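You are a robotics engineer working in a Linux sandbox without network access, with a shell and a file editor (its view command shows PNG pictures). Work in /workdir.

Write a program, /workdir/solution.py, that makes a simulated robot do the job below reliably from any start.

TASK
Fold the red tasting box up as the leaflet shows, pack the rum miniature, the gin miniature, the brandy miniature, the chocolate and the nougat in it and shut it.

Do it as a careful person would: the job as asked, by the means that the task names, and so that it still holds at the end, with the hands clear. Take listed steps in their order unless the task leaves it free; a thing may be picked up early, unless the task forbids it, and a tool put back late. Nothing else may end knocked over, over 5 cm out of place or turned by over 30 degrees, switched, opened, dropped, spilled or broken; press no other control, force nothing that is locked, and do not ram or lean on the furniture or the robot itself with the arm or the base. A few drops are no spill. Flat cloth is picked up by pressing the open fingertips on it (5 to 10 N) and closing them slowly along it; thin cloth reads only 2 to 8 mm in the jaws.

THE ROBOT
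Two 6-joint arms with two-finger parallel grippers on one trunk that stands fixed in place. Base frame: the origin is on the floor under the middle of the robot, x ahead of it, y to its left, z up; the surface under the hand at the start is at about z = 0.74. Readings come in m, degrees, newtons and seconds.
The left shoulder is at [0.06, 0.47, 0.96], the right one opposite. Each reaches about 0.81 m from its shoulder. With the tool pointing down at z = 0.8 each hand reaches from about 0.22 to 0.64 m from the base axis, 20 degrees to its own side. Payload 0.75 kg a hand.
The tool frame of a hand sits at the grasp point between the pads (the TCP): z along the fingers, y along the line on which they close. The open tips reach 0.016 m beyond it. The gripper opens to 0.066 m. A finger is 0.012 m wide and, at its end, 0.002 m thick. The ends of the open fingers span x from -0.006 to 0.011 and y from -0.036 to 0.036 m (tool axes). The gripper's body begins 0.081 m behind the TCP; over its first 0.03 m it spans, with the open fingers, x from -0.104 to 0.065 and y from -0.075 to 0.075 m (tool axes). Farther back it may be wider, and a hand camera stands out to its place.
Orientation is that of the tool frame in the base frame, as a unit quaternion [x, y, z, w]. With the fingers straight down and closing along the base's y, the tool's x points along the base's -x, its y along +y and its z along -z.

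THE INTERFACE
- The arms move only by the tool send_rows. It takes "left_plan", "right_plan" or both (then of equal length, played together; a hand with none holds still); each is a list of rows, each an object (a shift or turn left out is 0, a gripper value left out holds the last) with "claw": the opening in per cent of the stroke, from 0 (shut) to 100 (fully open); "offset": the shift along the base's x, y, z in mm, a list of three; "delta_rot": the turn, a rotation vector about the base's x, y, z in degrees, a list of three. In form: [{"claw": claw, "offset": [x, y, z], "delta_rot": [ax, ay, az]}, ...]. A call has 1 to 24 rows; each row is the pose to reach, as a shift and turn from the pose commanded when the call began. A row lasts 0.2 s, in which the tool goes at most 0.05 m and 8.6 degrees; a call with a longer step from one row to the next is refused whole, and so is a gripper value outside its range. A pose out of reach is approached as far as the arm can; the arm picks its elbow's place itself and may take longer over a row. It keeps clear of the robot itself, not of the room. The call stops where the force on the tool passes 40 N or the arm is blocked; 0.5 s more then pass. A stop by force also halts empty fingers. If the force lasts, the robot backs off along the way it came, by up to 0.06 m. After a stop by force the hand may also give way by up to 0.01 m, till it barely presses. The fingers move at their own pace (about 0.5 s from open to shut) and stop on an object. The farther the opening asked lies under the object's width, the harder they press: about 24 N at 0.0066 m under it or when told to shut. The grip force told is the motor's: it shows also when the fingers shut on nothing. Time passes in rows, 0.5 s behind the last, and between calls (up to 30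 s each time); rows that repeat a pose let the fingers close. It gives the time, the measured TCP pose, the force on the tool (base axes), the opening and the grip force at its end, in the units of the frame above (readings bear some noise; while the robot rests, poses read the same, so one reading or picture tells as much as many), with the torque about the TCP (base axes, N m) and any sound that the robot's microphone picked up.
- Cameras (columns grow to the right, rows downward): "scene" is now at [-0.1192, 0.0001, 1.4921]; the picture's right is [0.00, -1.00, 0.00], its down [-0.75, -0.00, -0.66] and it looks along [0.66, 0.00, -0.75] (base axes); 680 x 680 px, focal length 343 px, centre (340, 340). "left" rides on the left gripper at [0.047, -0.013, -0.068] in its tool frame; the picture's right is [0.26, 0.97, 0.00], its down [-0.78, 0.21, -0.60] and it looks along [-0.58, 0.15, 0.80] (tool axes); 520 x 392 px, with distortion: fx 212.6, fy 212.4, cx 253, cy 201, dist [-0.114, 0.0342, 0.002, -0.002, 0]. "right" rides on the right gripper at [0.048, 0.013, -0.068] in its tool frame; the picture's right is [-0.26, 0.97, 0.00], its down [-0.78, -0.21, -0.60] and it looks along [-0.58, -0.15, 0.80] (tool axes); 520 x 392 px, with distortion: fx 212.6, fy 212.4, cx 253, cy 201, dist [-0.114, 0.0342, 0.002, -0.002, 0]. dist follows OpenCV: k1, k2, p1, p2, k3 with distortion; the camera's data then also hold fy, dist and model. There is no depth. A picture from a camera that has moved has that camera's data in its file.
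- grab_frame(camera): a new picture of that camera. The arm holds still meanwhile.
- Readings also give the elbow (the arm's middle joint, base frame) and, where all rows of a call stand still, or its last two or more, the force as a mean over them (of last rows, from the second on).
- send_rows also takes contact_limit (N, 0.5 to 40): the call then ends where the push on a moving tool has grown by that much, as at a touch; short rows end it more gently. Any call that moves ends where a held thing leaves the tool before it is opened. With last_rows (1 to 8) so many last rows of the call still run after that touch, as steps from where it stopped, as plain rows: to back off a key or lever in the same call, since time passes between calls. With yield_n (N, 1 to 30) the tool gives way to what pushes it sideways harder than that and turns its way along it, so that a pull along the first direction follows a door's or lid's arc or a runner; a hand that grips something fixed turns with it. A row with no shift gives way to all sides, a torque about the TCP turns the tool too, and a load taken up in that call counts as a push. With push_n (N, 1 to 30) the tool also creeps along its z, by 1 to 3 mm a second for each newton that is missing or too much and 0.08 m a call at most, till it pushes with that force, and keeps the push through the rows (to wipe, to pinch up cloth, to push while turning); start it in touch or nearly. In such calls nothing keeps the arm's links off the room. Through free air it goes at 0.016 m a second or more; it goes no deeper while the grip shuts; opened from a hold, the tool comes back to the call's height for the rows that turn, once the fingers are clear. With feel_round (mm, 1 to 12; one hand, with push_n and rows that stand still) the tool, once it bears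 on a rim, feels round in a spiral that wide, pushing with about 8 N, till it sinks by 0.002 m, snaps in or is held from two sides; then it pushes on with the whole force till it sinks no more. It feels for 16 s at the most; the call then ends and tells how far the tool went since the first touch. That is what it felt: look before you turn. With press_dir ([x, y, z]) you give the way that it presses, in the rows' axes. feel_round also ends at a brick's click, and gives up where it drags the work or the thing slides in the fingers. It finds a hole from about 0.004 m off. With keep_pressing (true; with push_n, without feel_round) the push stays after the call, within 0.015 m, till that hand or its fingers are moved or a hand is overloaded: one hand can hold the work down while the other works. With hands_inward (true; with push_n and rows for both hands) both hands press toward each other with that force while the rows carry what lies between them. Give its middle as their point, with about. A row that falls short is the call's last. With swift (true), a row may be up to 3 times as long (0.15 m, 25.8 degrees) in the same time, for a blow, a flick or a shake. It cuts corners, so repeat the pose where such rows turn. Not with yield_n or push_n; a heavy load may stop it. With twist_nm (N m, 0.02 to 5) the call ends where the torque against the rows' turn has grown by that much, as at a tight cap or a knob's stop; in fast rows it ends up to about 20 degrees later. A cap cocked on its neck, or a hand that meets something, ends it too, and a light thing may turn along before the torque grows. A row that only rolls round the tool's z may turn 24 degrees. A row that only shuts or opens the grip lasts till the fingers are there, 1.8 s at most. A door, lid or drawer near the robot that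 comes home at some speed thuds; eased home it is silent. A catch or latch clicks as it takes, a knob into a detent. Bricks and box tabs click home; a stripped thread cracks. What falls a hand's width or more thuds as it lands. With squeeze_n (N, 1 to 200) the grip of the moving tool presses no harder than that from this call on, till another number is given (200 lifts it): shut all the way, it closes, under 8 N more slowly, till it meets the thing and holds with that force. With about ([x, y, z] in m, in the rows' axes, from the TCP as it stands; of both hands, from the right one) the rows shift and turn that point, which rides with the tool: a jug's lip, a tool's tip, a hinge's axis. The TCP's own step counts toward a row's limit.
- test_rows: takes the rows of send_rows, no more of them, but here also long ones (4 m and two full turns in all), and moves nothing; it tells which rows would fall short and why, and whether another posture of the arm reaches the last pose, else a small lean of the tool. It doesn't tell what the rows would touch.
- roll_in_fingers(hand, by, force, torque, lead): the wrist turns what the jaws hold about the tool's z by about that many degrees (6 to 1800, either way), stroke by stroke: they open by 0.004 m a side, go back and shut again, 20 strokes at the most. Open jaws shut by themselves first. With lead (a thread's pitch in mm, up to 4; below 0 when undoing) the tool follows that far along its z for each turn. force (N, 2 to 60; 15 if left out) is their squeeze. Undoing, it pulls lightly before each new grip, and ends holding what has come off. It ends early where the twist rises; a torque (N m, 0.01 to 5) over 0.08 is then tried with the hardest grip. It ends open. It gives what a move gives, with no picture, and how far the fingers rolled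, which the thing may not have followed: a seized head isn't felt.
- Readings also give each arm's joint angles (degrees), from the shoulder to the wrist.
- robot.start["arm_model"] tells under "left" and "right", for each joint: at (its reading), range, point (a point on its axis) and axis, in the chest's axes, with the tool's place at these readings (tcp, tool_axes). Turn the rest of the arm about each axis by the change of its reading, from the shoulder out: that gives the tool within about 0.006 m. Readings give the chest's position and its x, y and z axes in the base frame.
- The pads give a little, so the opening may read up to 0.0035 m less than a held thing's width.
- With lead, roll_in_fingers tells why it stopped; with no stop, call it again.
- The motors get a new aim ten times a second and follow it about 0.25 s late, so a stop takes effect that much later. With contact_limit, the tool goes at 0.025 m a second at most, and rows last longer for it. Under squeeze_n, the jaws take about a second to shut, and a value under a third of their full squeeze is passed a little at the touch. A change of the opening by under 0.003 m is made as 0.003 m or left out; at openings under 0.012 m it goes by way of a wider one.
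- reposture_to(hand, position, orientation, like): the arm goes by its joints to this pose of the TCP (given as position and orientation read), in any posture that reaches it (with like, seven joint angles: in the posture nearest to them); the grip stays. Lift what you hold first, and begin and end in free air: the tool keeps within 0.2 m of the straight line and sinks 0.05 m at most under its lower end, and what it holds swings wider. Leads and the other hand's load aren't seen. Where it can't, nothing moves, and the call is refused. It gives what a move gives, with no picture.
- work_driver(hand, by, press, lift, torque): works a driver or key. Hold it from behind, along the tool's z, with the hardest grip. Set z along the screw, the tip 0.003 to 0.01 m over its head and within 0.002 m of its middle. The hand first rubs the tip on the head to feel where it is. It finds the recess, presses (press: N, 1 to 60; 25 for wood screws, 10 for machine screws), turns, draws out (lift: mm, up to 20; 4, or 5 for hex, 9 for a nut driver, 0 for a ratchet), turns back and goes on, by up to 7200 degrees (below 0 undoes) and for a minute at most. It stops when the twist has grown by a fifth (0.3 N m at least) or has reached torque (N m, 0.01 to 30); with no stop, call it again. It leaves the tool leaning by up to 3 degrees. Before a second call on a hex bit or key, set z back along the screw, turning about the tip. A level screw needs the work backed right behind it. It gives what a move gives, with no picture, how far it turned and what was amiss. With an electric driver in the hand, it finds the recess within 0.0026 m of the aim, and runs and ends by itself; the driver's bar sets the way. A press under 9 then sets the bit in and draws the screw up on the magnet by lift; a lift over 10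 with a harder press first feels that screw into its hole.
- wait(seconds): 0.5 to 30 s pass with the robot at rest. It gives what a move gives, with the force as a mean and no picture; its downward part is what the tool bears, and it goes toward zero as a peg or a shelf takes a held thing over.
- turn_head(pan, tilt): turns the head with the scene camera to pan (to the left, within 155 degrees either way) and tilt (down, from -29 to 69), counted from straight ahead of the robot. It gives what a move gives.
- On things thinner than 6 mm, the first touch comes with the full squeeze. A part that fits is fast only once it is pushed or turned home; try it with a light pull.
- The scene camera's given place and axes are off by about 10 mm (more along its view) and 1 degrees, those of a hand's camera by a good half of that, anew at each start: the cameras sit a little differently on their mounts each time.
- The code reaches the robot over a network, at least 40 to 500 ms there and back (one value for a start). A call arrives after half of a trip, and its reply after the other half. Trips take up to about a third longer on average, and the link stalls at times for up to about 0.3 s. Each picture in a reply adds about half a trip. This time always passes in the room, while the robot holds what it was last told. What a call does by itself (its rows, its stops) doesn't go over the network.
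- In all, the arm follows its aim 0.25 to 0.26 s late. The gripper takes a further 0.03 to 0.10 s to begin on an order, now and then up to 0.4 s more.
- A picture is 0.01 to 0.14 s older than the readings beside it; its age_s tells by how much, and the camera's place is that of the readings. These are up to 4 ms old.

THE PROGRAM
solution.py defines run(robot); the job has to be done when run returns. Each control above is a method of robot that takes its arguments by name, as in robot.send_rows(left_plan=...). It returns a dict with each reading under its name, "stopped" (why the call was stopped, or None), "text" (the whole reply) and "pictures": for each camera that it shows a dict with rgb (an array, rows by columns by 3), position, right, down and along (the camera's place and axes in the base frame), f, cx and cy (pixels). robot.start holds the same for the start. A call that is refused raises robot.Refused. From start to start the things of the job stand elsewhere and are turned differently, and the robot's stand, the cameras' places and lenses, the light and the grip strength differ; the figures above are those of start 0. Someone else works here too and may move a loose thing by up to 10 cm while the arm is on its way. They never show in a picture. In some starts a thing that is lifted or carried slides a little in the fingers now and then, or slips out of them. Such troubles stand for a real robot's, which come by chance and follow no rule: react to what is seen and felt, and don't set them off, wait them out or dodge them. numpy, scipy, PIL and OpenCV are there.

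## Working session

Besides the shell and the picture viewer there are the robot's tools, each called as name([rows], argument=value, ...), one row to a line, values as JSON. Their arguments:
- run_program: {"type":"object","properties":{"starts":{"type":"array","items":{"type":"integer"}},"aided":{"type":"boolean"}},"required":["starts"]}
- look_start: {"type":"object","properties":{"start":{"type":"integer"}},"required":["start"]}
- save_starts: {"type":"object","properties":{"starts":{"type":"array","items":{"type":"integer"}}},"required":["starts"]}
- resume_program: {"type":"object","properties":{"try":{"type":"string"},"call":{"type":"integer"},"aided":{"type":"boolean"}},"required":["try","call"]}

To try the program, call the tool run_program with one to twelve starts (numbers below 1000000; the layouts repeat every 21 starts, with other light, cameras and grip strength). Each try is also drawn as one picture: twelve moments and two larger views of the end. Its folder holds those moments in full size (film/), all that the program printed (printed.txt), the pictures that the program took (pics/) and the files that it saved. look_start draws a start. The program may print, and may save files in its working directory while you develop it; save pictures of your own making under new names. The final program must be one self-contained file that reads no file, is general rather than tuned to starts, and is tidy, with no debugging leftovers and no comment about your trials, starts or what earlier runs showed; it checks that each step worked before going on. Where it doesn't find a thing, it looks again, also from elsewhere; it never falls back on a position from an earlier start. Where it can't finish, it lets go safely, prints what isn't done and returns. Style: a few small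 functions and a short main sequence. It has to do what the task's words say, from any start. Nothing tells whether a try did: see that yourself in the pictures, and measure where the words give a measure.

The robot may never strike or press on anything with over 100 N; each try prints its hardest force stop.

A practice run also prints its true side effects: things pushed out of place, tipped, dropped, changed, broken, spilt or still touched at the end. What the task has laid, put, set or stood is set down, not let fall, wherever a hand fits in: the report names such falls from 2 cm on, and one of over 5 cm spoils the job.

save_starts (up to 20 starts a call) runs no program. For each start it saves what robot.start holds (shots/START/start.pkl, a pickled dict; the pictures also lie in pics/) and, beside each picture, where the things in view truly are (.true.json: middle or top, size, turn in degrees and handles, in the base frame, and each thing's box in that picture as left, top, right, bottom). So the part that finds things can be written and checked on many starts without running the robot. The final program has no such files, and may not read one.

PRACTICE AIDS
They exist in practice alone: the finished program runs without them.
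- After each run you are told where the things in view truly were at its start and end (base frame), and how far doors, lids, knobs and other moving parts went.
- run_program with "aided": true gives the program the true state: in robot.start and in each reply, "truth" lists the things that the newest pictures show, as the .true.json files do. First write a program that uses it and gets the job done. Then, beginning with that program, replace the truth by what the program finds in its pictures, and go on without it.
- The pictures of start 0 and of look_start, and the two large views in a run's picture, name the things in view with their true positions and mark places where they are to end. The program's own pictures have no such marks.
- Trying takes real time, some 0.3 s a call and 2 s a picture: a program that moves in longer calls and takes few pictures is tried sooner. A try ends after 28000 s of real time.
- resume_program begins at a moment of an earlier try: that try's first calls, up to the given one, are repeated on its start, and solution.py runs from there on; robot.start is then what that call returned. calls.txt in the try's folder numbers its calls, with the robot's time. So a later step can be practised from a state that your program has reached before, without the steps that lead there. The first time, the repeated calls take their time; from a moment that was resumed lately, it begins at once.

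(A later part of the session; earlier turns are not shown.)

```bash
cd /workdir && cat vis.py && cat rig.py && cat dev.py && cat e5.py && cat mk dry.py sheet.py
```

```text
# ---------------------------------------------------------------- seeing
TABLE = 0.74
BOARD = 0.0015


def mirrored(half):
    return half + [(-x, y) for x, y in half[::-1]]


def blank_panels():
    """name -> (parent, a point on the crease, direction away from it, outline), in mm on the flat blank."""
    panels = {
        "bottom": (None, (0, 0), (0, 1), mirrored([(101.5, -76.5), (101.5, 76.5)])),
        "front": ("bottom", (0, -76.5), (0, -1), mirrored([(102.6, -124), (102.6, -76.5)])),
        "rim": ("front", (0, -124), (0, -1), mirrored([(98.5, -131), (99, -124)])),
        "inner": ("rim", (0, -131), (0, -1), mirrored(
            [(38.3, -177.1), (40.3, -180), (71.4, -180), (73.4, -177.1), (95.8, -177.1), (98.5, -131)])),
        "back": ("bottom", (0, 76.5), (0, 1), mirrored([(101, 76.5), (101, 124)])),
        "lid": ("back", (0, 124), (0, 1), mirrored([(97.3, 124), (97.3, 268.3)])),
        "flap": ("lid", (0, 268.3), (0, 1), mirrored([(92.2, 268.3), (80.3, 307.7)])),
    }
    for s, tag in ((1, "+"), (-1, "-")):
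        for name, parent, crease, away, outline in (
            ("side", "bottom", (101.5, 0), (1, 0), [(101.5, -73.5), (149.3, -73.5), (149.3, 73.5), (101.5, 73.5)]),
            ("fore", "side" + tag, (126, -73.5), (0, -1),
             [(104.8, -132.9), (137.4, -132.9), (147.4, -112.6), (147.4, -73.5), (104.8, -73.5)]),
            ("hind", "side" + tag, (126, 73.5), (0, 1),
             [(104.8, 73.5), (147.4, 73.5), (147.4, 109.1), (137.4, 129.1), (104.8, 129.1)]),
            ("wing", "lid", (97.3, 200), (1, 0),
             [(97.3, 131.2), (107.6, 134.4), (118.4, 143.8), (127.7, 157.3), (136.8, 175.3), (136.8, 245.9), (97.3, 261.4)]),
        ):
            panels[name + tag] = (parent, (s * crease[0], crease[1]), (s * away[0], away[1]),
                                  [(s * x, y) for x, y in outline[::s]])
    return panels


def rim_samples(outline, gap=4.0):
    """Points along an anticlockwise outline and the outward normal at each."""
    points, normals = [], []
    for a, b in zip(np.array(outline, float), np.roll(outline, -1, 0)):
        n = int(np.linalg.norm(b - a) / gap)
        points += [(*(a + (b - a) * (i + 0.5) / n) / 1000, 0) for i in range(n)]
        normals += [(*unit([b[1] - a[1], a[0] - b[0]]), 0)] * n
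    return np.array(points), np.array(normals)


PANELS = blank_panels()
HINGES = list(PANELS)[1:]
RIMS = {name: rim_samples(panel[3]) for name, panel in PANELS.items()}


def panel_poses(box):
    """box = [x, y, yaw, hinge angles...] -> name: (origin, axes) that carry flat-blank points into the base frame."""
    poses = {"bottom": (np.array([box[0], box[1], TABLE + BOARD]), turn(UP, box[2]))}
    for name, angle in zip(HINGES, box[3:]):
        parent, crease, away, _ = PANELS[name]
        o, R = poses[parent]
        pivot, fold = np.array([*crease, 0]) / 1000, turn([away[1], -away[0], 0], angle)
        poses[name] = (o + R @ (pivot - fold @ pivot), R @ fold)
    return poses


def project(pic, q):
    """Pixels of points given in the camera's frame; NaN outside its cone."""
    z = np.where(q[:, 2] > 0.005, q[:, 2], np.nan)
    x, y = q[:, 0] / z, q[:, 1] / z
    k1, k2, p1, p2 = pic.get("dist", np.zeros(5))[:4]
    r2 = x * x + y * y
    g = np.where(r2 < 4, 1 + k1 * r2 + k2 * r2 * r2, np.nan)
    return np.column_stack([(x * g + 2 * p1 * x * y + p2 * (r2 + 2 * x * x)) * pic["f"] + pic["cx"] - 0.5,
                            (y * g + p1 * (r2 + 2 * y * y) + 2 * p2 * x * y) * pic.get("fy", pic["f"]) + pic["cy"] - 0.5])


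def sample(image, pixels, fill=np.nan):
    at = np.nan_to_num(pixels, nan=-9)
    return map_coordinates(image, [at[..., 1], at[..., 0]], order=1, cval=fill, output=np.float32)


def find_edges(field, at, normal, reach, least):
    """Along each normal, the nearby place where the field falls most steeply (NaN where it doesn't)."""
    s = np.arange(-reach - 1.5, reach + 1.6, 0.5)
    profile = sample(field, at[:, None] + normal[:, None] * s[:, None])
    fall, s = np.nan_to_num(profile[:, :-4] - profile[:, 4:], nan=-999), s[2:-2]
    peak = (fall[:, 1:-1] >= fall[:, :-2]) & (fall[:, 1:-1] >= fall[:, 2:]) & (np.minimum(fall[:, :-2], fall[:, 2:]) > -999)
    k = 1 + (peak * fall[:, 1:-1] * np.exp(-0.5 * (s[1:-1] / reach) ** 2)).argmax(1)
    rows = np.arange(len(k))
    a, b, c = (fall[rows, k + j] for j in (-1, 0, 1))
    offset = s[k] + 0.25 * (a - c) / np.minimum(a - 2 * b + c, -1e-6)
    return np.where(peak[rows, k - 1] & (b > least), offset, np.nan)


def fit_edges(pic, model, measure, mean, cov, reaches, start=None):
    """Robust update of an estimate (mean, cov) so that a model's edges lie on those of a picture.

    model(x) gives edge points and tangents in the camera's frame, measure(x, pixels, normals, reach) how far along
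    its normal each edge really lies. Returns the estimate, its covariance and which points agree with it."""
    x, prior = np.array(mean if start is None else start, float), np.linalg.inv(cov)
    probes = np.diag(np.sqrt(np.diag(cov)) * 1e-3)
    for reach in reaches:
        points, tangents = model(x)
        at = project(pic, points)
        along = project(pic, points + 1e-4 * tangents) - at
        normal = along[:, ::-1] * [-1, 1] / np.linalg.norm(along, axis=1)[:, None]
        offset = measure(x, at, normal, reach)
        ok = np.isfinite(offset)
        J = np.column_stack([((project(pic, model(x + e)[0][ok]) - at[ok]) * normal[ok]).sum(1) / e.sum() for e in probes])
        J, r, step = np.nan_to_num(J), offset[ok], np.zeros(len(x))
        for scale in reach * np.array([0.6, 0.4, 0.25, 0.25]):
            w = (1 + ((r - J @ step) / scale) ** 2) ** -2 / (2 * scale) ** 2
            info = prior + J.T @ (J * w[:, None])
            step = np.linalg.solve(info, J.T @ (w * r) + prior @ (mean - x))
        x = x + step
    ok[ok] = np.abs(r - J @ step) < 1.0
    return x, np.linalg.inv(info), ok


def nudged(pose, error):
    """A pose moved by error = [shift in m, turn in degrees about its own origin]."""
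    return pose[0] + error[:3], Rot.from_rotvec(np.radians(error[3:])).as_matrix() @ pose[1]


def camera_pose(pic):
    return np.array(pic["position"]), frame(pic["along"], y=pic["down"])


def finger_edges(opening):
    """Points and tangents along the two fingers' outlines as a hand camera sees them, in the tool frame."""
    points, tangents = [], []
    for s in (1, -1):
        for a, b, n in (((15.28, 15.09, -14), (9.11, 2.37, 16), 20), ((9.11, 0, 16), (-0.57, 0, 16.05), 4),
                        ((-0.57, 0, 16.05), (-18.57, 4.95, -34), 25)):
            a, b = ((np.array(v) / 1000 + [0, opening / 2, 0]) * [1, s, 1] for v in (a, b))
            points += [a + (b - a) * (i + 0.8) / (n + 0.6) for i in range(n)]
            tangents += [s * unit(b - a)] * n
    return np.array(points), np.array(tangents)


def find_mount(pic, nominal, opening):
    """Where a hand's camera really sits in the tool frame, from the outline of the open fingers."""
    points, tangents = finger_edges(opening)
    field = -60 * np.log(pic["rgb"].max(2).astype(np.float32) + 30)

    def model(x):
        p, R = nudged(nominal, x)
        return (points - p) @ R, tangents @ R

    x, _, ok = fit_edges(pic, model, lambda x, at, n, reach: find_edges(field, at, n, reach, 9), np.zeros(6),
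                         np.diag(np.square([0.004, 0.004, 0.006, 0.3, 0.3, 0.3])), (30, 24, 16, 9, 5, 3, 2))
    return nudged(nominal, x), ok.mean()


def redness(pic):
    """How red each pixel is; NaN on and beside the robot's black parts, which hide edges."""
    rgb = pic["rgb"].astype(np.float32)
    red = rgb[..., 0] - rgb[..., 1:].mean(2)
    size = 7 if "dist" in pic else 3
    dark = cv2.morphologyEx(((rgb.max(2) < 85) & (red < 20)).astype(np.uint8), cv2.MORPH_OPEN, np.ones((size, size)))
    return np.where(cv2.dilate(dark, np.ones((size, size))) > 0, np.nan, red)


def box_edges(box, eye):
    """Points and tangents along all panels' rims, in the frame of a camera at eye = (place, axes)."""
    points, tangents = [], []
    for name, (o, R) in panel_poses(box).items():
        at, out = RIMS[name]
        facing = np.sign((eye[0] - o) @ R[:, 2])
        points.append((o + at @ R.T + facing * BOARD / 2 * R[:, 2] - eye[0]) @ eye[1])
        tangents.append(facing * np.cross(UP, out) @ R.T @ eye[1])
    return np.vstack(points), np.vstack(tangents)


def silhouette(pic, at):
    mask = np.zeros(pic["rgb"].shape[:2], np.uint8)
    for rim in np.split(at, np.cumsum([len(r[0]) for r in RIMS.values()])[:-1]):
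        rim = rim[np.isfinite(rim[:, 0])]
        if len(rim) > 2:
            cv2.fillPoly(mask, [np.round(rim * 16).astype(np.int32)], 1, shift=4)
    return cv2.morphologyEx(mask, cv2.MORPH_CLOSE, np.ones((3, 3)))


def outline_measure(pic):
    field = redness(pic)

    def measure(x, at, normal, reach):
        free = sample(silhouette(pic, at), at + 2.5 * normal, 1) < 0.5
        return np.where(free, find_edges(field, at, normal, reach, 18), np.nan)
    return measure

# ---------------------------------------------------------------- the robot
FRICTION = np.array([0.22, 0.87, 0.55, 0.25, 0.15, 0.38])
NB = 3 + len(HINGES)
PART = {"box": slice(0, NB), "left": slice(NB, NB + 9), "right": slice(NB + 9, NB + 18), "scene": slice(NB + 18, NB + 24)}


class Rig:
    """The robot, with a running estimate of the box and of the arms' and cameras' errors."""

    def __init__(self, robot):
        self.robot, self.last = robot, dict(robot.start)
        self.x = np.zeros(NB + 24)
        arm = [1, 1, 1.5, 2.5, 2.5, 3, 0.004, 0.004, 0.003]
        self.cov = np.diag(np.square(np.r_[0.01, 0.01, 2, [0.01] * len(HINGES), arm, arm, [0.01] * 3, [0.8] * 3]))
        self.cmd = {h: self.read(h) for h in HANDS}
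        self.aim = {h: self.read(h) for h in HANDS}
        self.lead = {h: np.zeros(6) for h in HANDS}
        self.bias = {h: droop(h, self.q(h)) for h in HANDS}
        self.nominal, self.mount, self.seen_at = {}, {}, {h: self.q(h) for h in HANDS}
        for h in HANDS:
            pic, (p, R) = robot.start["pictures"][h], self.read(h)
            c, C = camera_pose(pic)
            self.nominal[h] = (c - p) @ R, R.T @ C
            self.mount[h], _ = find_mount(pic, self.nominal[h], self.width(h))

    @property
    def box(self):
        return self.x[PART["box"]]

    def take(self, reply):
        self.last.update(reply)
        return reply

    def read(self, h):
        return np.array(self.last[h + "_position"]), Rot.from_quat(self.last[h + "_orientation"]).as_matrix()

    def q(self, h):
        told = np.delete(self.last[h + "_joint angles"], 2)
        q = joints(h, *self.read(h), told)
        return told if q is None or np.abs(q - told).max() > 0.3 else q

    def width(self, h):
        return self.last[h + "_grip_width"]

    def force(self, h):
        return np.array(self.last[h + "_wrist_force"])

    def true_pose(self, h, q, x=None):
        error = (self.x if x is None else x)[PART[h]]
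        p, R = links(h, q + error[:6])[2]
        return p + error[6:], R

    def pose(self, h):
        return self.true_pose(h, self.q(h))

    def doubt(self, **sigmas):
        for name, sigma in sigmas.items():
            i = ["x", "y", "yaw"].index(name) if name in ("x", "y", "yaw") else 3 + HINGES.index(name)
            self.cov[i, i] += sigma ** 2

    def eye(self, camera, pic):
        """The true pose of the camera that took a picture, as a function of the estimate."""
        c, C = camera_pose(pic)
        if camera == "scene":
            return lambda x: nudged((c, C), x[PART["scene"]])
        R = C @ self.nominal[camera][1].T
        told = self.q(camera)
        q = joints(camera, c - R @ self.nominal[camera][0], R, told)
        q = told if q is None or np.abs(q - told).max() > 2 else q
        moved = min(1.0, np.abs(q - self.seen_at[camera]).max() / 15 + 0.1)
        self.cov[PART[camera], PART[camera]] += moved * np.diag(np.square([0.03] * 3 + [0.12] * 3 + [0.0005] * 3))
        self.seen_at[camera] = q

        def pose(x):
            p, R = self.true_pose(camera, q, x)
            return p + R @ self.mount[camera][0], R @ self.mount[camera][1]
        return pose

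    def look(self, camera):
        return self.take(self.robot.grab_frame(camera=camera))["pictures"][camera]

    def see(self, camera, reaches=(12, 7, 4, 2.5, 2), pic=None):
        pic = pic or self.look(camera)
        eye = self.eye(camera, pic)
        self.x, self.cov, ok = fit_edges(pic, lambda x: box_edges(x[PART["box"]], eye(x)), outline_measure(pic),
                                         self.x, self.cov, reaches)
        self.fitted = pic, eye(self.x), ok
        return ok.sum()

    def motor_angles(self, h, p, R, near):
        error = self.x[PART[h]]
        q = joints(h, p - error[6:], R, near + error[:6])
        if q is None:
            raise Failed(f"the {h} hand can't reach {np.round(p, 3)}")
        return q - error[:6]

    def rows(self, h, path, step, swing, free):
        """Commanded poses that take the true tool along a path, allowing for droop and joint friction."""
        (p0, R0), q0, out = self.aim[h], self.q(h), []
        if not free:
            q0 = self.motor_angles(h, p0, R0, q0)
        for p, R, *claw in path:
            rv = rotvec(R @ R0.T)
            n = int(max(np.linalg.norm(p - p0) / step, np.linalg.norm(rv) / swing)) + 1
            for t in np.arange(1, n + 1) / n:
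                q = self.motor_angles(h, p0 + t * (p - p0), Rot.from_rotvec(np.radians(t * rv)).as_matrix() @ R0, q0)
                self.lead[h] = np.clip(self.lead[h] + 10 * (q - q0), -FRICTION, FRICTION)
                out.append((*links(h, q - droop(h, q) + self.bias[h] + self.lead[h])[2], *claw))
                q0 = q
            p0, R0 = p, R
        self.aim[h] = p0, R0
        return out

    def move(self, step=0.03, swing=6.0, free=True, left=None, right=None, **options):
        """Plays paths [(place, axes[, claw]), ...] of true tool poses; False if the call was cut short."""
        before = {h: self.q(h) for h in HANDS}
        plans = {h: self.rows(h, path, step, swing, free) for h, path in zip(HANDS, (left, right)) if path}
        n = max(map(len, plans.values()))
        plans = {h: rows + rows[-1:] * (n - len(rows)) for h, rows in plans.items()}
        for k in range(0, n, 24):
            reply = self.take(self.robot.send_rows(**options, **{
                h + "_plan": [dict(offset=((p - self.cmd[h][0]) * 1000).tolist(), delta_rot=rotvec(R @ self.cmd[h][1].T).tolist(),
                                   **({"claw": float(claw[0])} if claw else {})) for p, R, *claw in rows[k:k + 24]]
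                for h, rows in plans.items()}))
            if reply["stopped"] or "out of reach" in reply["text"]:
                print("STOP", reply["stopped"], [l for l in reply["text"].split("\n") if "reach" in l])
                for h in plans:
                    self.cmd[h], self.aim[h] = self.read(h), self.pose(h)
                return False
            self.cmd.update({h: rows[k:k + 24][-1][:2] for h, rows in plans.items()})
        for h in plans if free else ():
            q = self.q(h)
            miss = self.motor_angles(h, *self.aim[h], q) - q
            self.bias[h] += miss * np.where(np.abs(q - before[h]) > 0.15, [0.5, 0.7, 0.5, 0.4, 0.4, 0.4], 0.2)
        return True

    def go(self, h, p, R=None, claw=None, **options):
        R = self.aim[h][1] if R is None else R
        return self.move(**{h: [(np.array(p), R) if claw is None else (np.array(p), R, claw)]}, **options)

    def settle(self, h, p=None, R=None, within=0.0012):
        for _ in range(5):
            self.go(h, self.aim[h][0] if p is None else p, R, step=0.006, swing=2)
            if np.linalg.norm(self.pose(h)[0] - self.aim[h][0]) < within:
                break


class Failed(Exception):
    pass

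# ---- dev helpers
import pickle
np.set_printoptions(precision=4, suppress=True, linewidth=200)
DOWN = np.diag([-1.0, 1.0, -1.0])
TN = {"left side":"side-","right side":"side+","left front ear":"fore-","right front ear":"fore+","left back ear":"hind-","right back ear":"hind+","front wall":"front","wall top":"rim","inner wall":"inner","back wall":"back","lid":"lid","lid flap":"flap","left lid wing":"wing-","right lid wing":"wing+"}
def truth(rig):
    return {TN.get(n, n): t for t in rig.last.get("truth", []) for n in [t["name"].replace("red tasting ", "").replace("box ", "")]}
def angles(rig):
    T = truth(rig)
    s = " ".join(f"{n}={t['now']:.0f}" for n, t in sorted(T.items()) if "now" in t and abs(t["now"]) > 0.5)
    if "box" in T:
        b = T["box"]; s += f" | {b['centre']} {b['yaw']:.0f} {b.get('tilt')}"
    return s
def onbox(rig, p):
    return (p - [rig.box[0], rig.box[1], TABLE]) @ turn(UP, rig.box[2])
def say(rig, h, tag=""):
    p, R = rig.pose(h); c, C = rig.aim[h]
    print(f"{tag} {h[0]} p={np.round(onbox(rig,p)*1000,1)} e={np.round((p-c)@turn(UP, rig.box[2])*1000,1)} r={np.round(rotvec(R@C.T),1)} F={rig.force(h)} w={rig.width(h)*1000:.1f} {angles(rig)}")
def radial(h, p, tilt=0.0, spin=0.0):
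    d = np.array([p[0]-SHOULDER[h][0], p[1]-SHOULDER[h][1], 0.0]); d = unit(d)
    z = -UP*np.cos(np.radians(tilt)) + d*np.sin(np.radians(tilt))
    return frame(z, y=np.cross(UP, d)) @ turn(UP, spin)
LOG = []
_take = Rig.take
def _t(self, reply):
    r = _take(self, reply)
    LOG.append(({k: v for k, v in reply.items() if k != "pictures"}, dict(self.cmd)))
    for l in reply["text"].split("\n"):
        if "sound" in l or "heard" in l or "click" in l: print("SOUND", l)
    return r
Rig.take = _t
def dump():
    pickle.dump(LOG, open("log.pkl", "wb"))
def boxframe(rig):
    R = turn(UP, rig.box[2]); c = np.array([*rig.box[:2], TABLE])
    return (lambda *v: c + R @ np.array(v)), R
def lean(d, deg):
    return -UP*np.cos(np.radians(deg)) + unit(d)*np.sin(np.radians(deg))
_see = Rig.see
NS = [0]
def _s(self, camera, *a, **k):
    n = _see(self, camera, *a, **k)
    pic, eye, ok = self.fitted
    im = np.ascontiguousarray(pic["rgb"][:, :, ::-1]); u = project(pic, box_edges(self.box, eye)[0]); k = 1
    if camera == "scene":
        c = np.nanmean(u, 0).astype(int); c = np.clip(c, 135, 540); im = cv2.resize(im[c[1]-98:c[1]+98, c[0]-130:c[0]+130], None, fx=2, fy=2, interpolation=cv2.INTER_CUBIC); u = (u - c + [130.5, 98.5])*2 - 0.5
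    for a, o in zip(u, ok):
        if np.isfinite(a[0]) and abs(a).max() < 2000: cv2.circle(im, tuple((a*16).astype(int).tolist()), 10, (0,255,0) if o else (255,128,0), -1, cv2.LINE_AA, 4)
    NS[0] += 1
    cv2.imwrite(f"{NS[0]:03d}_{camera[0]}.jpg", im if camera == "scene" else im[::-1, ::-1])
    print(f"see{NS[0]} {camera} n={n} box={self.box[:3]}", " ".join(f"{m}={a:.0f}" for m, a in zip(HINGES, self.box[3:]) if abs(a) > 1), "| true", angles(self))
    return n
Rig.see = _s
def init_truth(rig):
    b = truth(rig)["box"]; rig.x[:3] = [*b["centre"][:2], b["yaw"]]
WIDE = (30, 22, 14, 8, 4, 2.5, 2)
def run(robot):
    rig = Rig(robot); init_truth(rig)
    for c in ("scene", "left", "right"):
        rig.see(c, WIDE, robot.start["pictures"][c])
    rig.move(left=[(np.array([0.33,0.4,1.0]), DOWN)], right=[(np.array([0.33,-0.4,1.0]), DOWN)])
    B, RB = boxframe(rig); X, Y = RB[:,0], RB[:,1]
    h = "right"
    R = frame(lean(Y, 25), x=-Y); print(joints(h, B(0.12,-0.04,0.016), R))
    mid = np.array([0.0042,0,0.016])
    rig.go(h, B(0.121,-0.04,0.05)-R@mid, R); say(rig,h); rig.see(h, WIDE)
    B, RB = boxframe(rig)
    rig.go(h, B(0.121,-0.04,0.015)-R@mid, R); say(rig,h); rig.see(h)
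    B, RB = boxframe(rig); X, Y = RB[:,0], RB[:,1]
    R = turn(Y, 1.5) @ frame(lean(Y, 25), x=-Y)
    rig.settle(h, B(0.121,-0.04,0.010)-R@mid, R); say(rig,h)
    for z in (0.006,0.003,0.0,-0.003,-0.006):
        rig.go(h, B(0.121,-0.04,z)-R@mid, R, free=False); say(rig,h)
    rig.see(h)
    p0, R0 = rig.aim[h]
    rig.move(right=[(p0,R0,0)]*5, free=False, squeeze_n=5); say(rig,h); print(rig.last["right_grasp_force"])
    rig.look(h)
    piv = B(0.088,-0.04,-0.006)
    for a in (4,8,12,16,22,28,35):
        T = turn(Y,-a)
        rig.go(h, piv+T@(p0-piv), T@R0, free=False); say(rig,h)
        if a in (8,22,35): rig.look(h)
    rig.look("scene")
    rig.move(right=[(*rig.aim[h],100)]*3, free=False); say(rig,h); rig.look(h)
    rig.go(h, rig.aim[h][0]+UP*0.08); say(rig,h); rig.look(h)
    dump()
#!/bin/sh
cd /workdir; cat lib.py vis.py rig.py dev.py "$@" > solution.py; python3 -m py_compile solution.py
"""kinematic dry run of solution.py: dry.py START"""
import sys,pickle,json,runpy,numpy as np,os
from scipy.spatial.transform import Rotation as Rot
G=runpy.run_path('solution.py');s=int(sys.argv[1])
class Mock:
    class Refused(Exception): pass
    def __init__(m):
        m.start=pickle.load(open(f'shots/{s}/start.pkl','rb'))
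        m.start['truth']=json.load(open(f'shots/{s}/pics/000_scene.true.json'))['things'];m.r=dict(m.start);m.n=0;m.worst={}
    def send_rows(m,left_plan=None,right_plan=None,**k):
        m.n+=1
        for h,pl in (('left',left_plan),('right',right_plan)):
            if not pl: continue
            p0=np.array(m.r[h+'_position']);R0=Rot.from_quat(m.r[h+'_orientation']);pp,pR=p0,R0;q=np.delete(m.r[h+'_joint angles'],2)
            for w in pl:
                p=p0+np.array(w['offset'])/1000;R=Rot.from_rotvec(np.radians(w['delta_rot']))*R0
                assert np.linalg.norm(p-pp)<0.05 and np.degrees((R*pR.inv()).magnitude())<8.6,('step',m.n);pp,pR=p,R
                qn=G['joints'](h,p,R.as_matrix(),q);L=G['LIMITS']
                if (qn<L[:,0]).any() or (qn>L[:,1]).any() or abs(qn-q).max()>30 or qn[2]<22: print('!! call',m.n,h,np.round(qn),np.round(abs(qn-q).max()))
                q=qn
                if 'claw' in w: m.r[h+'_grip_width']=w['claw']*0.00066
            m.r[h+'_position']=p.tolist();m.r[h+'_orientation']=R.as_quat().tolist();m.r[h+'_joint angles']=np.insert(q,2,0).tolist()
        return dict(m.r,text='',stopped=None)
    def grab_frame(m,camera): return dict(text='',stopped=None,pictures=m.start['pictures'])
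    def wait(m,seconds): return dict(m.r,text='',stopped=None)
    def turn_head(m,**k): return dict(m.r,text='',stopped=None)
G['Rig'].see=lambda *a,**k:100
G['run'].__globals__['say']=lambda *a,**k:None
os.makedirs('/tmp/dry',exist_ok=True);m=Mock();os.chdir('/tmp/dry');G['run'](m);print('dry ok',m.n,'calls')
import cv2, numpy as np,glob,sys
# usage: sheet.py run cols scale sel [crop x0,y0,x1,y1]   sel: python slice or comma list of substrings
run=sorted(glob.glob(f'runs/{int(sys.argv[1]):03d}_*'))[0];cols=int(sys.argv[2]);sc=float(sys.argv[3]);sel=sys.argv[4]
fs=sorted(glob.glob(run+'/pics/*.png'))
kind=None
if '@' in sel: kind,sel=sel.split('@')
if kind=='hand': fs=[f for f in fs if 'scene' not in f]
elif kind=='film': fs=sorted(glob.glob(run+'/film/*.png'))
elif kind=='own': fs=sorted(glob.glob(run+'/*.jpg'))
elif kind: fs=[f for f in fs if kind in f]
if ':' in sel: fs=eval('fs['+sel+']')
else: fs=[f for f in fs if any(f.split('/')[-1].startswith(s) for s in sel.split(','))]
ims=[]
for f in fs:
    i=cv2.imread(f)
    if 'scene' in f or kind=='film':
        x0,y0,x1,y1=map(int,sys.argv[5].split(',')) if len(sys.argv)>5 else (210,250,470,446)
        i=i[y0:y1,x0:x1]; k=520/(x1-x0); i=cv2.resize(i,None,fx=k,fy=k,interpolation=cv2.INTER_CUBIC)
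    elif kind!='own': i=i[::-1,::-1]
    i=cv2.resize(i,None,fx=sc,fy=sc,interpolation=cv2.INTER_CUBIC if sc>1 else cv2.INTER_AREA)
    cv2.putText(i,f.split('/')[-1][:-4],(4,16),0,0.55,(0,255,255),1,cv2.LINE_AA);ims.append(i)
H=max(i.shape[0] for i in ims);W=max(i.shape[1] for i in ims)
ims=[np.pad(i,((0,H-i.shape[0]),(0,W-i.shape[1]),(0,0))) for i in ims]
while len(ims)%cols: ims.append(np.zeros_like(ims[0]))
cv2.imwrite('v/a.png',np.vstack([np.hstack(ims[k:k+cols]) for k in range(0,len(ims),cols)]))
```

View /workdir/start0/pics/000_scene.png

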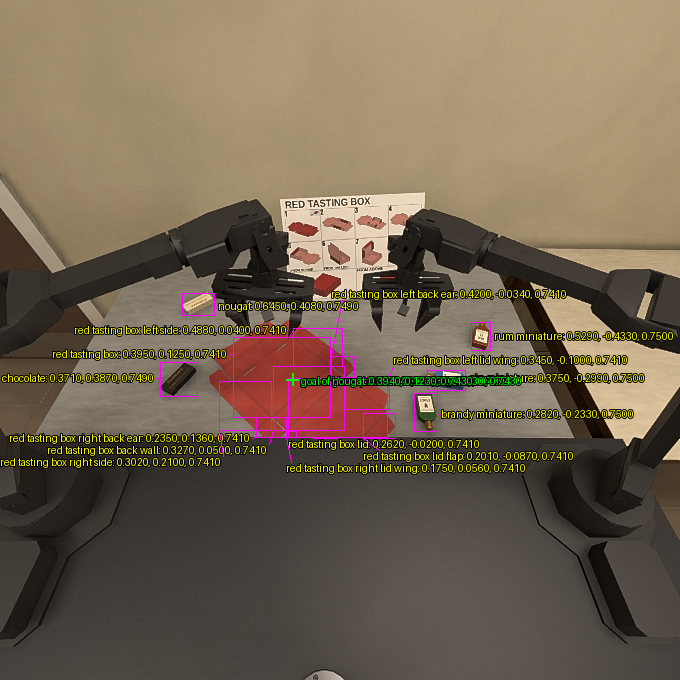

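```bash
cd /workdir && ls v pics runs runs/011_start19 && cat runs/011_start19/printed.txt | head -80 && cat shots/19/pics/000_scene.true.json | head -150
```

```text
pics:

runs:
003_start0
004_start19
005_start19
006_start19
007_start0
008_start19
009_start19
010_start19
011_start19

runs/011_start19:
001_s.jpg
002_l.jpg
003_r.jpg
004_r.jpg
005_r.jpg
006_r.jpg
calls.txt
film
film.png
log.pkl
pics
printed.txt
solution.py

v:
a.png
all0.png
all1.png
left.png
right.png
s0.png
tmpl.png
see1 scene n=363 box=[ 0.4008 -0.0182 -4.3795]  | true  | [0.399, -0.024, 0.741] -4 0
see2 left n=240 box=[ 0.3999 -0.0194 -4.4655]  | true  | [0.399, -0.024, 0.741] -4 0
see3 right n=93 box=[ 0.3978 -0.0213 -4.721 ]  | true  | [0.399, -0.024, 0.741] -4 0
[ 35.1408  56.0338  62.0009  25.7465  48.3131 -65.128 ]
 r p=[117.1 -46.7  59.8] e=[-3.9 -3.8 -6.5] r=[0.2 1.9 0.2] F=[-5.3 -4.1  1.2] w=66.0  | [0.399, -0.024, 0.741] -4 0
see4 right n=157 box=[ 0.3975 -0.0242 -4.8167]  | true  | [0.399, -0.024, 0.741] -4 0
 r p=[118.7 -44.6  29. ] e=[-2.3 -1.7 -2.3] r=[0.  0.8 0.3] F=[0.9 0.8 0.7] w=66.0  | [0.399, -0.024, 0.741] -4 0
see5 right n=158 box=[ 0.3974 -0.0242 -4.8228]  | true  | [0.399, -0.024, 0.741] -4 0
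 r p=[121.3 -43.6  25.5] e=[-0.1 -0.7 -0.8] r=[-0.1 -0.   0.2] F=[ 2.3  1.8 -2.5] w=66.0  | [0.399, -0.024, 0.741] -4 0
 r p=[122.7 -42.8  23.5] e=[1.3 0.2 1.2] r=[ 0.1 -0.4 -0.1] F=[-3.9 -3.4  0.7] w=66.0  | [0.399, -0.024, 0.741] -4 0
 r p=[123.1 -42.4  20.6] e=[1.7 0.5 1.3] r=[ 0.1 -0.4 -0.1] F=[-5.8 -3.9  3. ] w=66.0  | [0.399, -0.024, 0.742] -4 0
 r p=[124.2 -41.3  20.9] e=[2.8 1.7 4.6] r=[ 0.4 -0.6 -0.1] F=[-2.7 -2.2  3.9] w=66.0  | [0.399, -0.024, 0.742] -4 0
 r p=[124.3 -40.9  20.6] e=[2.9 2.  7.3] r=[ 0.5 -0.7 -0.2] F=[-5.7 -5.4  7.2] w=66.0  | [0.399, -0.023, 0.741] -4 0
 r p=[124.7 -40.4  20.4] e=[ 3.3  2.5 10.1] r=[ 0.7 -0.8 -0. ] F=[-5.9 -5.6  9.3] w=66.0  | [0.399, -0.023, 0.741] -4 0
see6 right n=151 box=[ 0.3975 -0.0242 -4.8115]  | true  | [0.399, -0.023, 0.741] -4 0
 r p=[125.2 -37.   20.7] e=[ 3.9  6.1 10.4] r=[ 1.1 -0.9 -0.1] F=[-1.  -1.1  6.1] w=56.1  | [0.403, -0.021, 0.741] -4 0
3.8
 r p=[120.2 -38.4  22.7] e=[ 0.1  4.6 10.1] r=[ 0.6 -1.   0.6] F=[5.3 3.7 1.3] w=45.7  | [0.404, -0.022, 0.741] -4 0
 r p=[117.7 -38.2  23.1] e=[-1.1  4.8  8.4] r=[ 0.7 -0.3  0.9] F=[4.3 4.2 2. ] w=34.3  | [0.406, -0.023, 0.741] -3 0
 r p=[115.  -41.1  22.3] e=[-2.2  2.   5.4] r=[ 0.3 -0.2  0.8] F=[ 2.9  1.6 -2.2] w=5.7  | [0.411, -0.024, 0.742] -2 0
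 r p=[114.8 -42.6  20.9] e=[-0.8  0.4  2.1] r=[0.4 0.4 0.4] F=[ 5.3  3.4 -4. ] w=0.0  | [0.411, -0.024, 0.742] -2 0
 r p=[110.3 -40.8  23.3] e=[-2.5  2.2  1.7] r=[0.4 0.5 1. ] F=[ 4.9  2.6 -3.2] w=0.0  | [0.411, -0.024, 0.742] -2 0
 r p=[106.  -39.4  26.6] e=[-3.8  3.7  2.5] r=[0.7 0.4 1.7] F=[ 4.7  3.5 -3. ] w=0.0  | [0.411, -0.024, 0.742] -2 0
 r p=[ 95.5 -38.1  26.2] e=[-10.4   5.   -0.3] r=[0.9 2.9 3. ] F=[ 4.4  3.5 -4.4] w=0.0  | [0.411, -0.024, 0.742] -2 0
 r p=[100.3 -37.2  36.2] e=[-5.6  5.9  9.7] r=[1.7 1.8 2.6] F=[2.2 2.7 0.2] w=65.7  | [0.404, -0.022, 0.742] -4 0
 r p=[103.1 -38.3 109.9] e=[-2.9  4.8  3.4] r=[0.6 0.5 1.9] F=[ 0.6 -0.5 -1.9] w=66.0  | [0.403, -0.022, 0.742] -4 0
{"time_s": 0.0, "things": [{"name": "red tasting box", "centre": [0.399, -0.024, 0.741], "size": [0.203, 0.153, 0.003], "yaw": -4.0, "tilt": 0, "foot_top_z": [0.74, 0.743], "box": [290, 342, 349, 403]}, {"name": "rum miniature", "centre": [0.287, -0.279, 0.75], "size": [0.042, 0.093, 0.02], "yaw": 180.0, "tilt": 0, "foot_top_z": [0.74, 0.76], "box": [400, 389, 437, 408]}, {"name": "red tasting box inside", "top": [0.399, -0.022, 0.743], "size": [0.176, 0.116], "yaw": -4.0}, {"name": "gin miniature", "centre": [0.404, -0.297, 0.75], "size": [0.042, 0.093, 0.02], "yaw": -104.0, "tilt": 0, "foot_top_z": [0.74, 0.76], "box": [407, 348, 424, 378]}, {"name": "brandy miniature", "centre": [0.397, -0.482, 0.75], "size": [0.042, 0.093, 0.02], "yaw": -76.0, "tilt": 0, "foot_top_z": [0.74, 0.76], "box": [467, 346, 495, 376]}, {"name": "chocolate", "centre": [0.364, 0.359, 0.749], "size": [0.085, 0.036, 0.019], "yaw": -86.0, "tilt": 0, "foot_top_z": [0.74, 0.759], "box": [157, 379, 195, 398]}, {"name": "nougat", "centre": [0.636, 0.298, 0.749], "size": [0.085, 0.036, 0.019], "yaw": -16.0, "tilt": 0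, "foot_top_z": [0.74, 0.759], "box": [205, 303, 228, 326]}, {"name": "red tasting box inner wall", "centre": [0.386, -0.178, 0.741], "handles": [[0.385, -0.194, 0.741]], "moves": "turns", "axis": [-1.0, 0.08, 0.0], "pivot": [0.388, -0.155, 0.741], "now": 0.0, "shut_open": [90.0, 0.0], "box": [365, 344, 387, 402]}, {"name": "red tasting box wall top", "centre": [0.389, -0.152, 0.741], "moves": "turns", "axis": [-1.0, 0.08, 0.0], "pivot": [0.389, -0.148, 0.741], "now": -0.0, "shut_open": [90.0, 0.0], "box": [363, 344, 369, 402]}, {"name": "red tasting box front wall", "centre": [0.391, -0.124, 0.741], "moves": "turns", "axis": [-1.0, 0.08, 0.0], "pivot": [0.393, -0.1, 0.741], "now": -0.0, "shut_open": [90.0, 0.0], "box": [347, 342, 367, 404]}, {"name": "red tasting box left front ear", "centre": [0.265, -0.116, 0.741], "handles": [[0.273, -0.14, 0.741]], "moves": "turns", "axis": [-1.0, 0.08, 0.0], "pivot": [0.267, -0.087, 0.741], "now": -0.0, "shut_open": [90.0, 0.0], "box": [347, 404, 371, 419]}, {"name": "red tasting box right front ear", "centre": [0.516, -0.136, 0.741], "handles": [[0.51, -0.158, 0.741]], "moves": "turns", "axis": [-1.0, 0.08, 0.0], "pivot": [0.519, -0.107, 0.741], "now": -0.0, "shut_open": [90.0, 0.0], "box": [346, 331, 366, 343]}, {"name": "red tasting box left back ear", "centre": [0.281, 0.086, 0.741], "handles": [[0.292, 0.106, 0.741]], "moves": "turns", "axis": [1.0, -0.08, 0.0], "pivot": [0.278, 0.059, 0.741], "now": 0.0, "shut_open": [90.0, 0.0], "box": [268, 403, 291, 419]}, {"name": "red tasting box left lid wing", "centre": [0.299, 0.184, 0.741], "handles": [[0.286, 0.196, 0.741]], "moves": "turns", "axis": [0.08, 1.0, 0.0], "pivot": [0.317, 0.18, 0.741], "now": 0.0, "shut_open": [90.0, 0.0], "box": [219, 401, 269, 415]}, {"name": "red tasting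 box back wall", "centre": [0.406, 0.077, 0.741], "moves": "turns", "axis": [1.0, -0.08, 0.0], "pivot": [0.404, 0.053, 0.741], "now": -0.0, "shut_open": [90.0, 0.0], "box": [271, 342, 296, 403]}, {"name": "red tasting box lid", "centre": [0.414, 0.172, 0.741], "moves": "turns", "axis": [1.0, -0.08, 0.0], "pivot": [0.408, 0.1, 0.741], "now": 0.0, "shut_open": [90.0, 0.0], "box": [217, 343, 280, 401]}]}
```

```bash
cd /workdir && ls runs/003_start0/pics runs/007_start0/pics | head -80; cat e1.py; cat e3.py
```

```text
runs/003_start0/pics:
000_left.json
000_left.png
000_right.json
000_right.png
000_scene.json
000_scene.png
003_scene.json
003_scene.png
005_left.json
005_left.png
008_left.json
008_left.png
010_left.json
010_left.png
012_left.json
012_left.png
014_left.json
014_left.png
017_left.json
017_left.png
019_left.json
019_left.png
021_left.json
021_left.png
024_left.json
024_left.png

runs/007_start0/pics:
000_left.json
000_left.png
000_right.json
000_right.png
000_scene.json
000_scene.png
007_left.json
007_left.png
008_scene.json
008_scene.png
017_left.json
017_left.png
027_left.json
027_left.png
029_scene.json
029_scene.png
def campose(h, c, along, downv):
    cam = {"left": ([0.047,-0.013,-0.068],[0.26,0.97,0],[-0.78,0.21,-0.6],[-0.58,0.15,0.8]), "right": ([0.048,0.013,-0.068],[-0.26,0.97,0],[-0.78,-0.21,-0.6],[-0.58,-0.15,0.8])}[h]
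    Rc = frame(cam[3], y=cam[2]); W = frame(along, y=downv)
    R = W @ Rc.T
    return np.array(c) - R @ np.array(cam[0]), R
def run(robot):
    rig = Rig(robot)
    rig.move(left=[([0.33,0.4,1.0], DOWN)], right=[([0.33,-0.4,1.0], DOWN)])
    rig.look("scene")
    for h, ps in (("right", [[0.55,-0.18,0.98],[0.6,-0.16,1.0],[0.58,-0.1,1.0]]), ("left", [[0.55,0.02,0.98],[0.58,0.08,1.0]])):
        for p in ps:
            R = turn([0,1,0], -55) @ DOWN
            print(margin(h, np.array(p), R))
            rig.go(h, p, R); say(rig, h); rig.look(h)
        rig.go(h, [0.33, 0.4 if h=="left" else -0.4, 1.0], DOWN)
    for h, ps in (("right", [[0.35,-0.2,0.85],[0.28,-0.12,0.8],[0.42,-0.14,0.8],[0.28,-0.02,0.8],[0.38,-0.04,0.8]]), ("left", [[0.35,0.2,0.85],[0.28,0.22,0.8],[0.44,0.22,0.8],[0.28,0.1,0.8],[0.42,0.1,0.8]])):
        for p in ps:
            R = radial(h, p, -10 if p[2]>0.82 else 0)
            print(margin(h, np.array(p), R))
            rig.go(h, p, R); say(rig, h); rig.look(h)
            print(joints(h, *rig.pose(h)), rig.last[h+"_joint angles"])
        rig.go(h, [0.33, 0.4 if h=="left" else -0.4, 1.0], DOWN)
def run(robot):
    rig = Rig(robot)
    pl, pr = np.array([0.38,0.2,0.85]), np.array([0.38,-0.12,0.85])
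    rig.move(left=[(pl, DOWN)], right=[(pr, DOWN)])
    W = {}
    for claw in (100, 70, 40, 0):
        rig.move(left=[(pl, DOWN, claw)]*4, right=[(pr, DOWN, claw)]*4)
        print(rig.last["left_grip_width"], rig.last["right_grip_width"])
        rig.look("left"); rig.look("right")
    pl = np.array([0.40,0.10,0.95]); Rl = frame([0.2,-1,-0.0], x=[0,0,1]) 
    Rl = frame(lean([0.3,-1,0], 60), x=[0,0,-1])
    rig.go("left", pl, Rl, 100); say(rig, "left")
    pr = np.array([0.43,-0.02,0.92])
    for spin, claw in ((0,100),(45,100),(90,100),(0,0),(90,0),(-90,0)):
        rig.move(right=[(pr, turn(UP, spin+17)@DOWN, claw)]*2); say(rig, "right"); rig.look("left")
    rig.go("left", [0.33,0.4,1.0], DOWN)
    def test(h, p, R):
        c, C = rig.cmd[h]
        r = robot.test_rows(**{h+"_plan": [dict(offset=((np.array(p)-c)*1000).tolist(), delta_rot=rotvec(R@C.T).tolist())]})
        return r
    print(test("right", [0.2,-0.1,0.76], DOWN))
    dump()
```

```bash
cd /workdir && python3 - <<'E'
import cv2,numpy as np
ims=[cv2.imread(f'runs/003_start0/pics/{n}_left.png') for n in ('005','008')]
ims=[cv2.resize(i[::-1,::-1] if False else i,None,fx=2,fy=2,interpolation=cv2.INTER_CUBIC) for i in ims]
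cv2.imwrite('v/a.png',np.vstack(ims))
E
```

```text
(no output)
```

View /workdir/v/a.png

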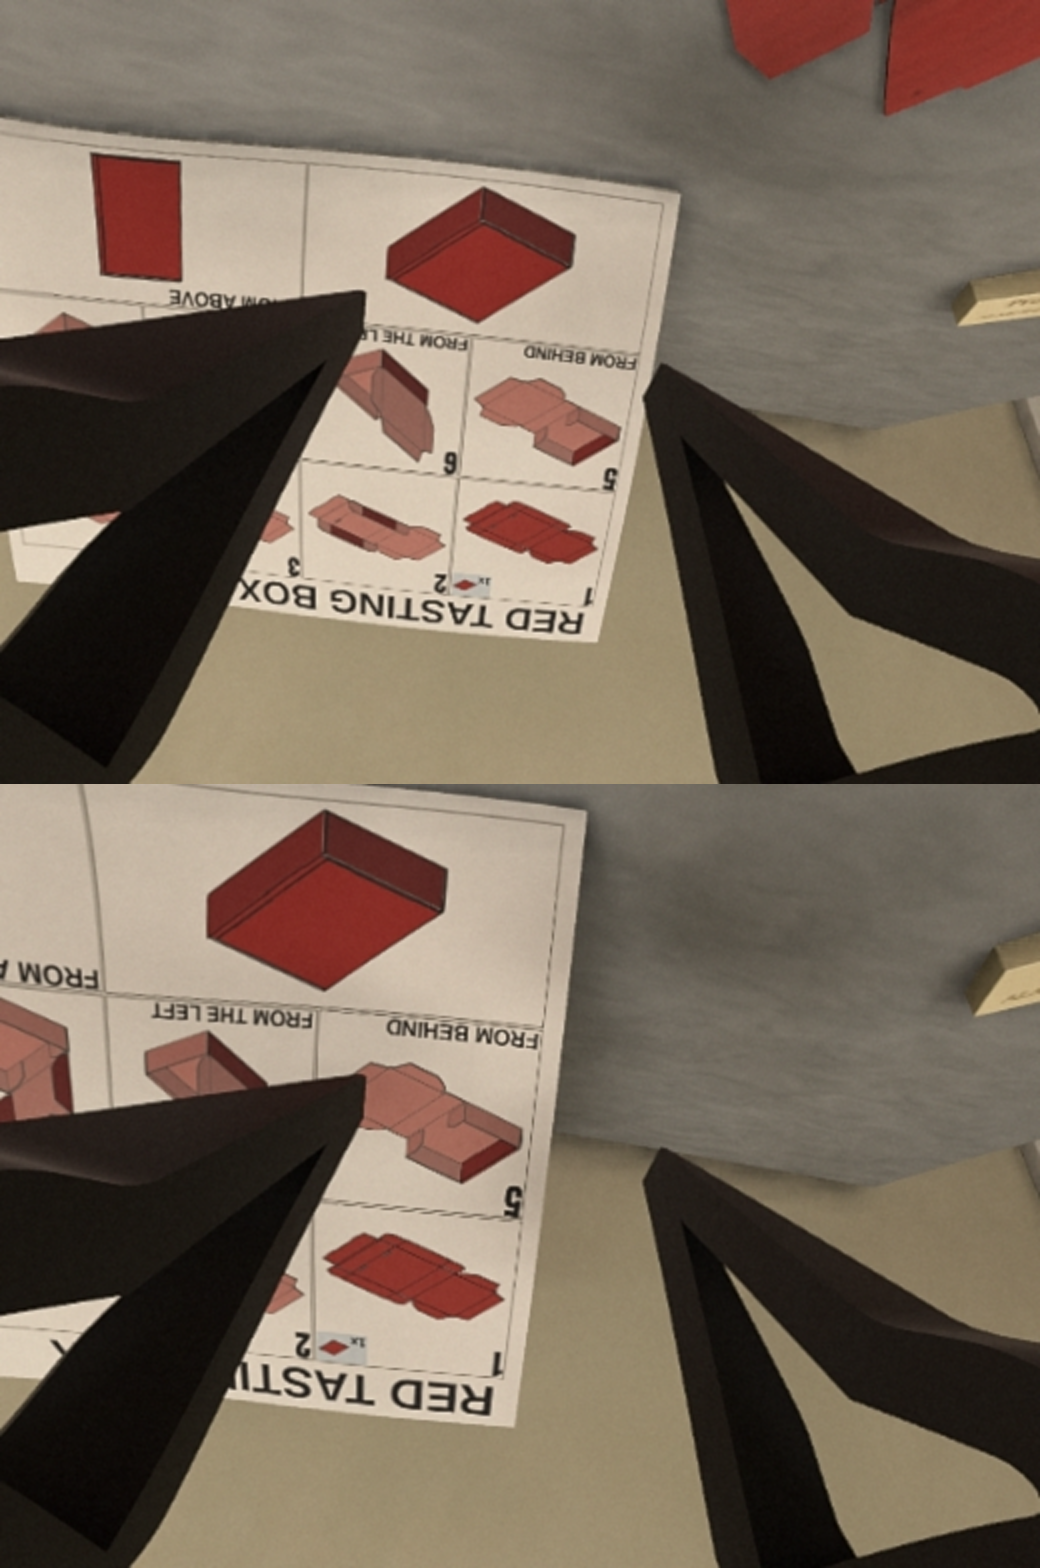

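```bash
cd /workdir && sed -e 's/turn(Y, 1.5)/turn(Y, 4.2)/; s/for a in (4,8,12,16,22,28,35)/for a in (3,6,9,12,16,22,28,35,42)/; s/if a in (8,22,35)/if a in (9,22,42)/' e5.py > e6.py && ./mk e6.py && python3 dry.py 19
```

```text
[ 34.8546  56.3668  61.3135  25.8454  49.0198 -65.9904]
0.0
!! call 23 right [ 44.  43.  93. -63.   6.  11.] 41.0
!! call 23 right [  45.   43.   94. -100.    8.   47.] 37.0
dry ok 25 calls
```

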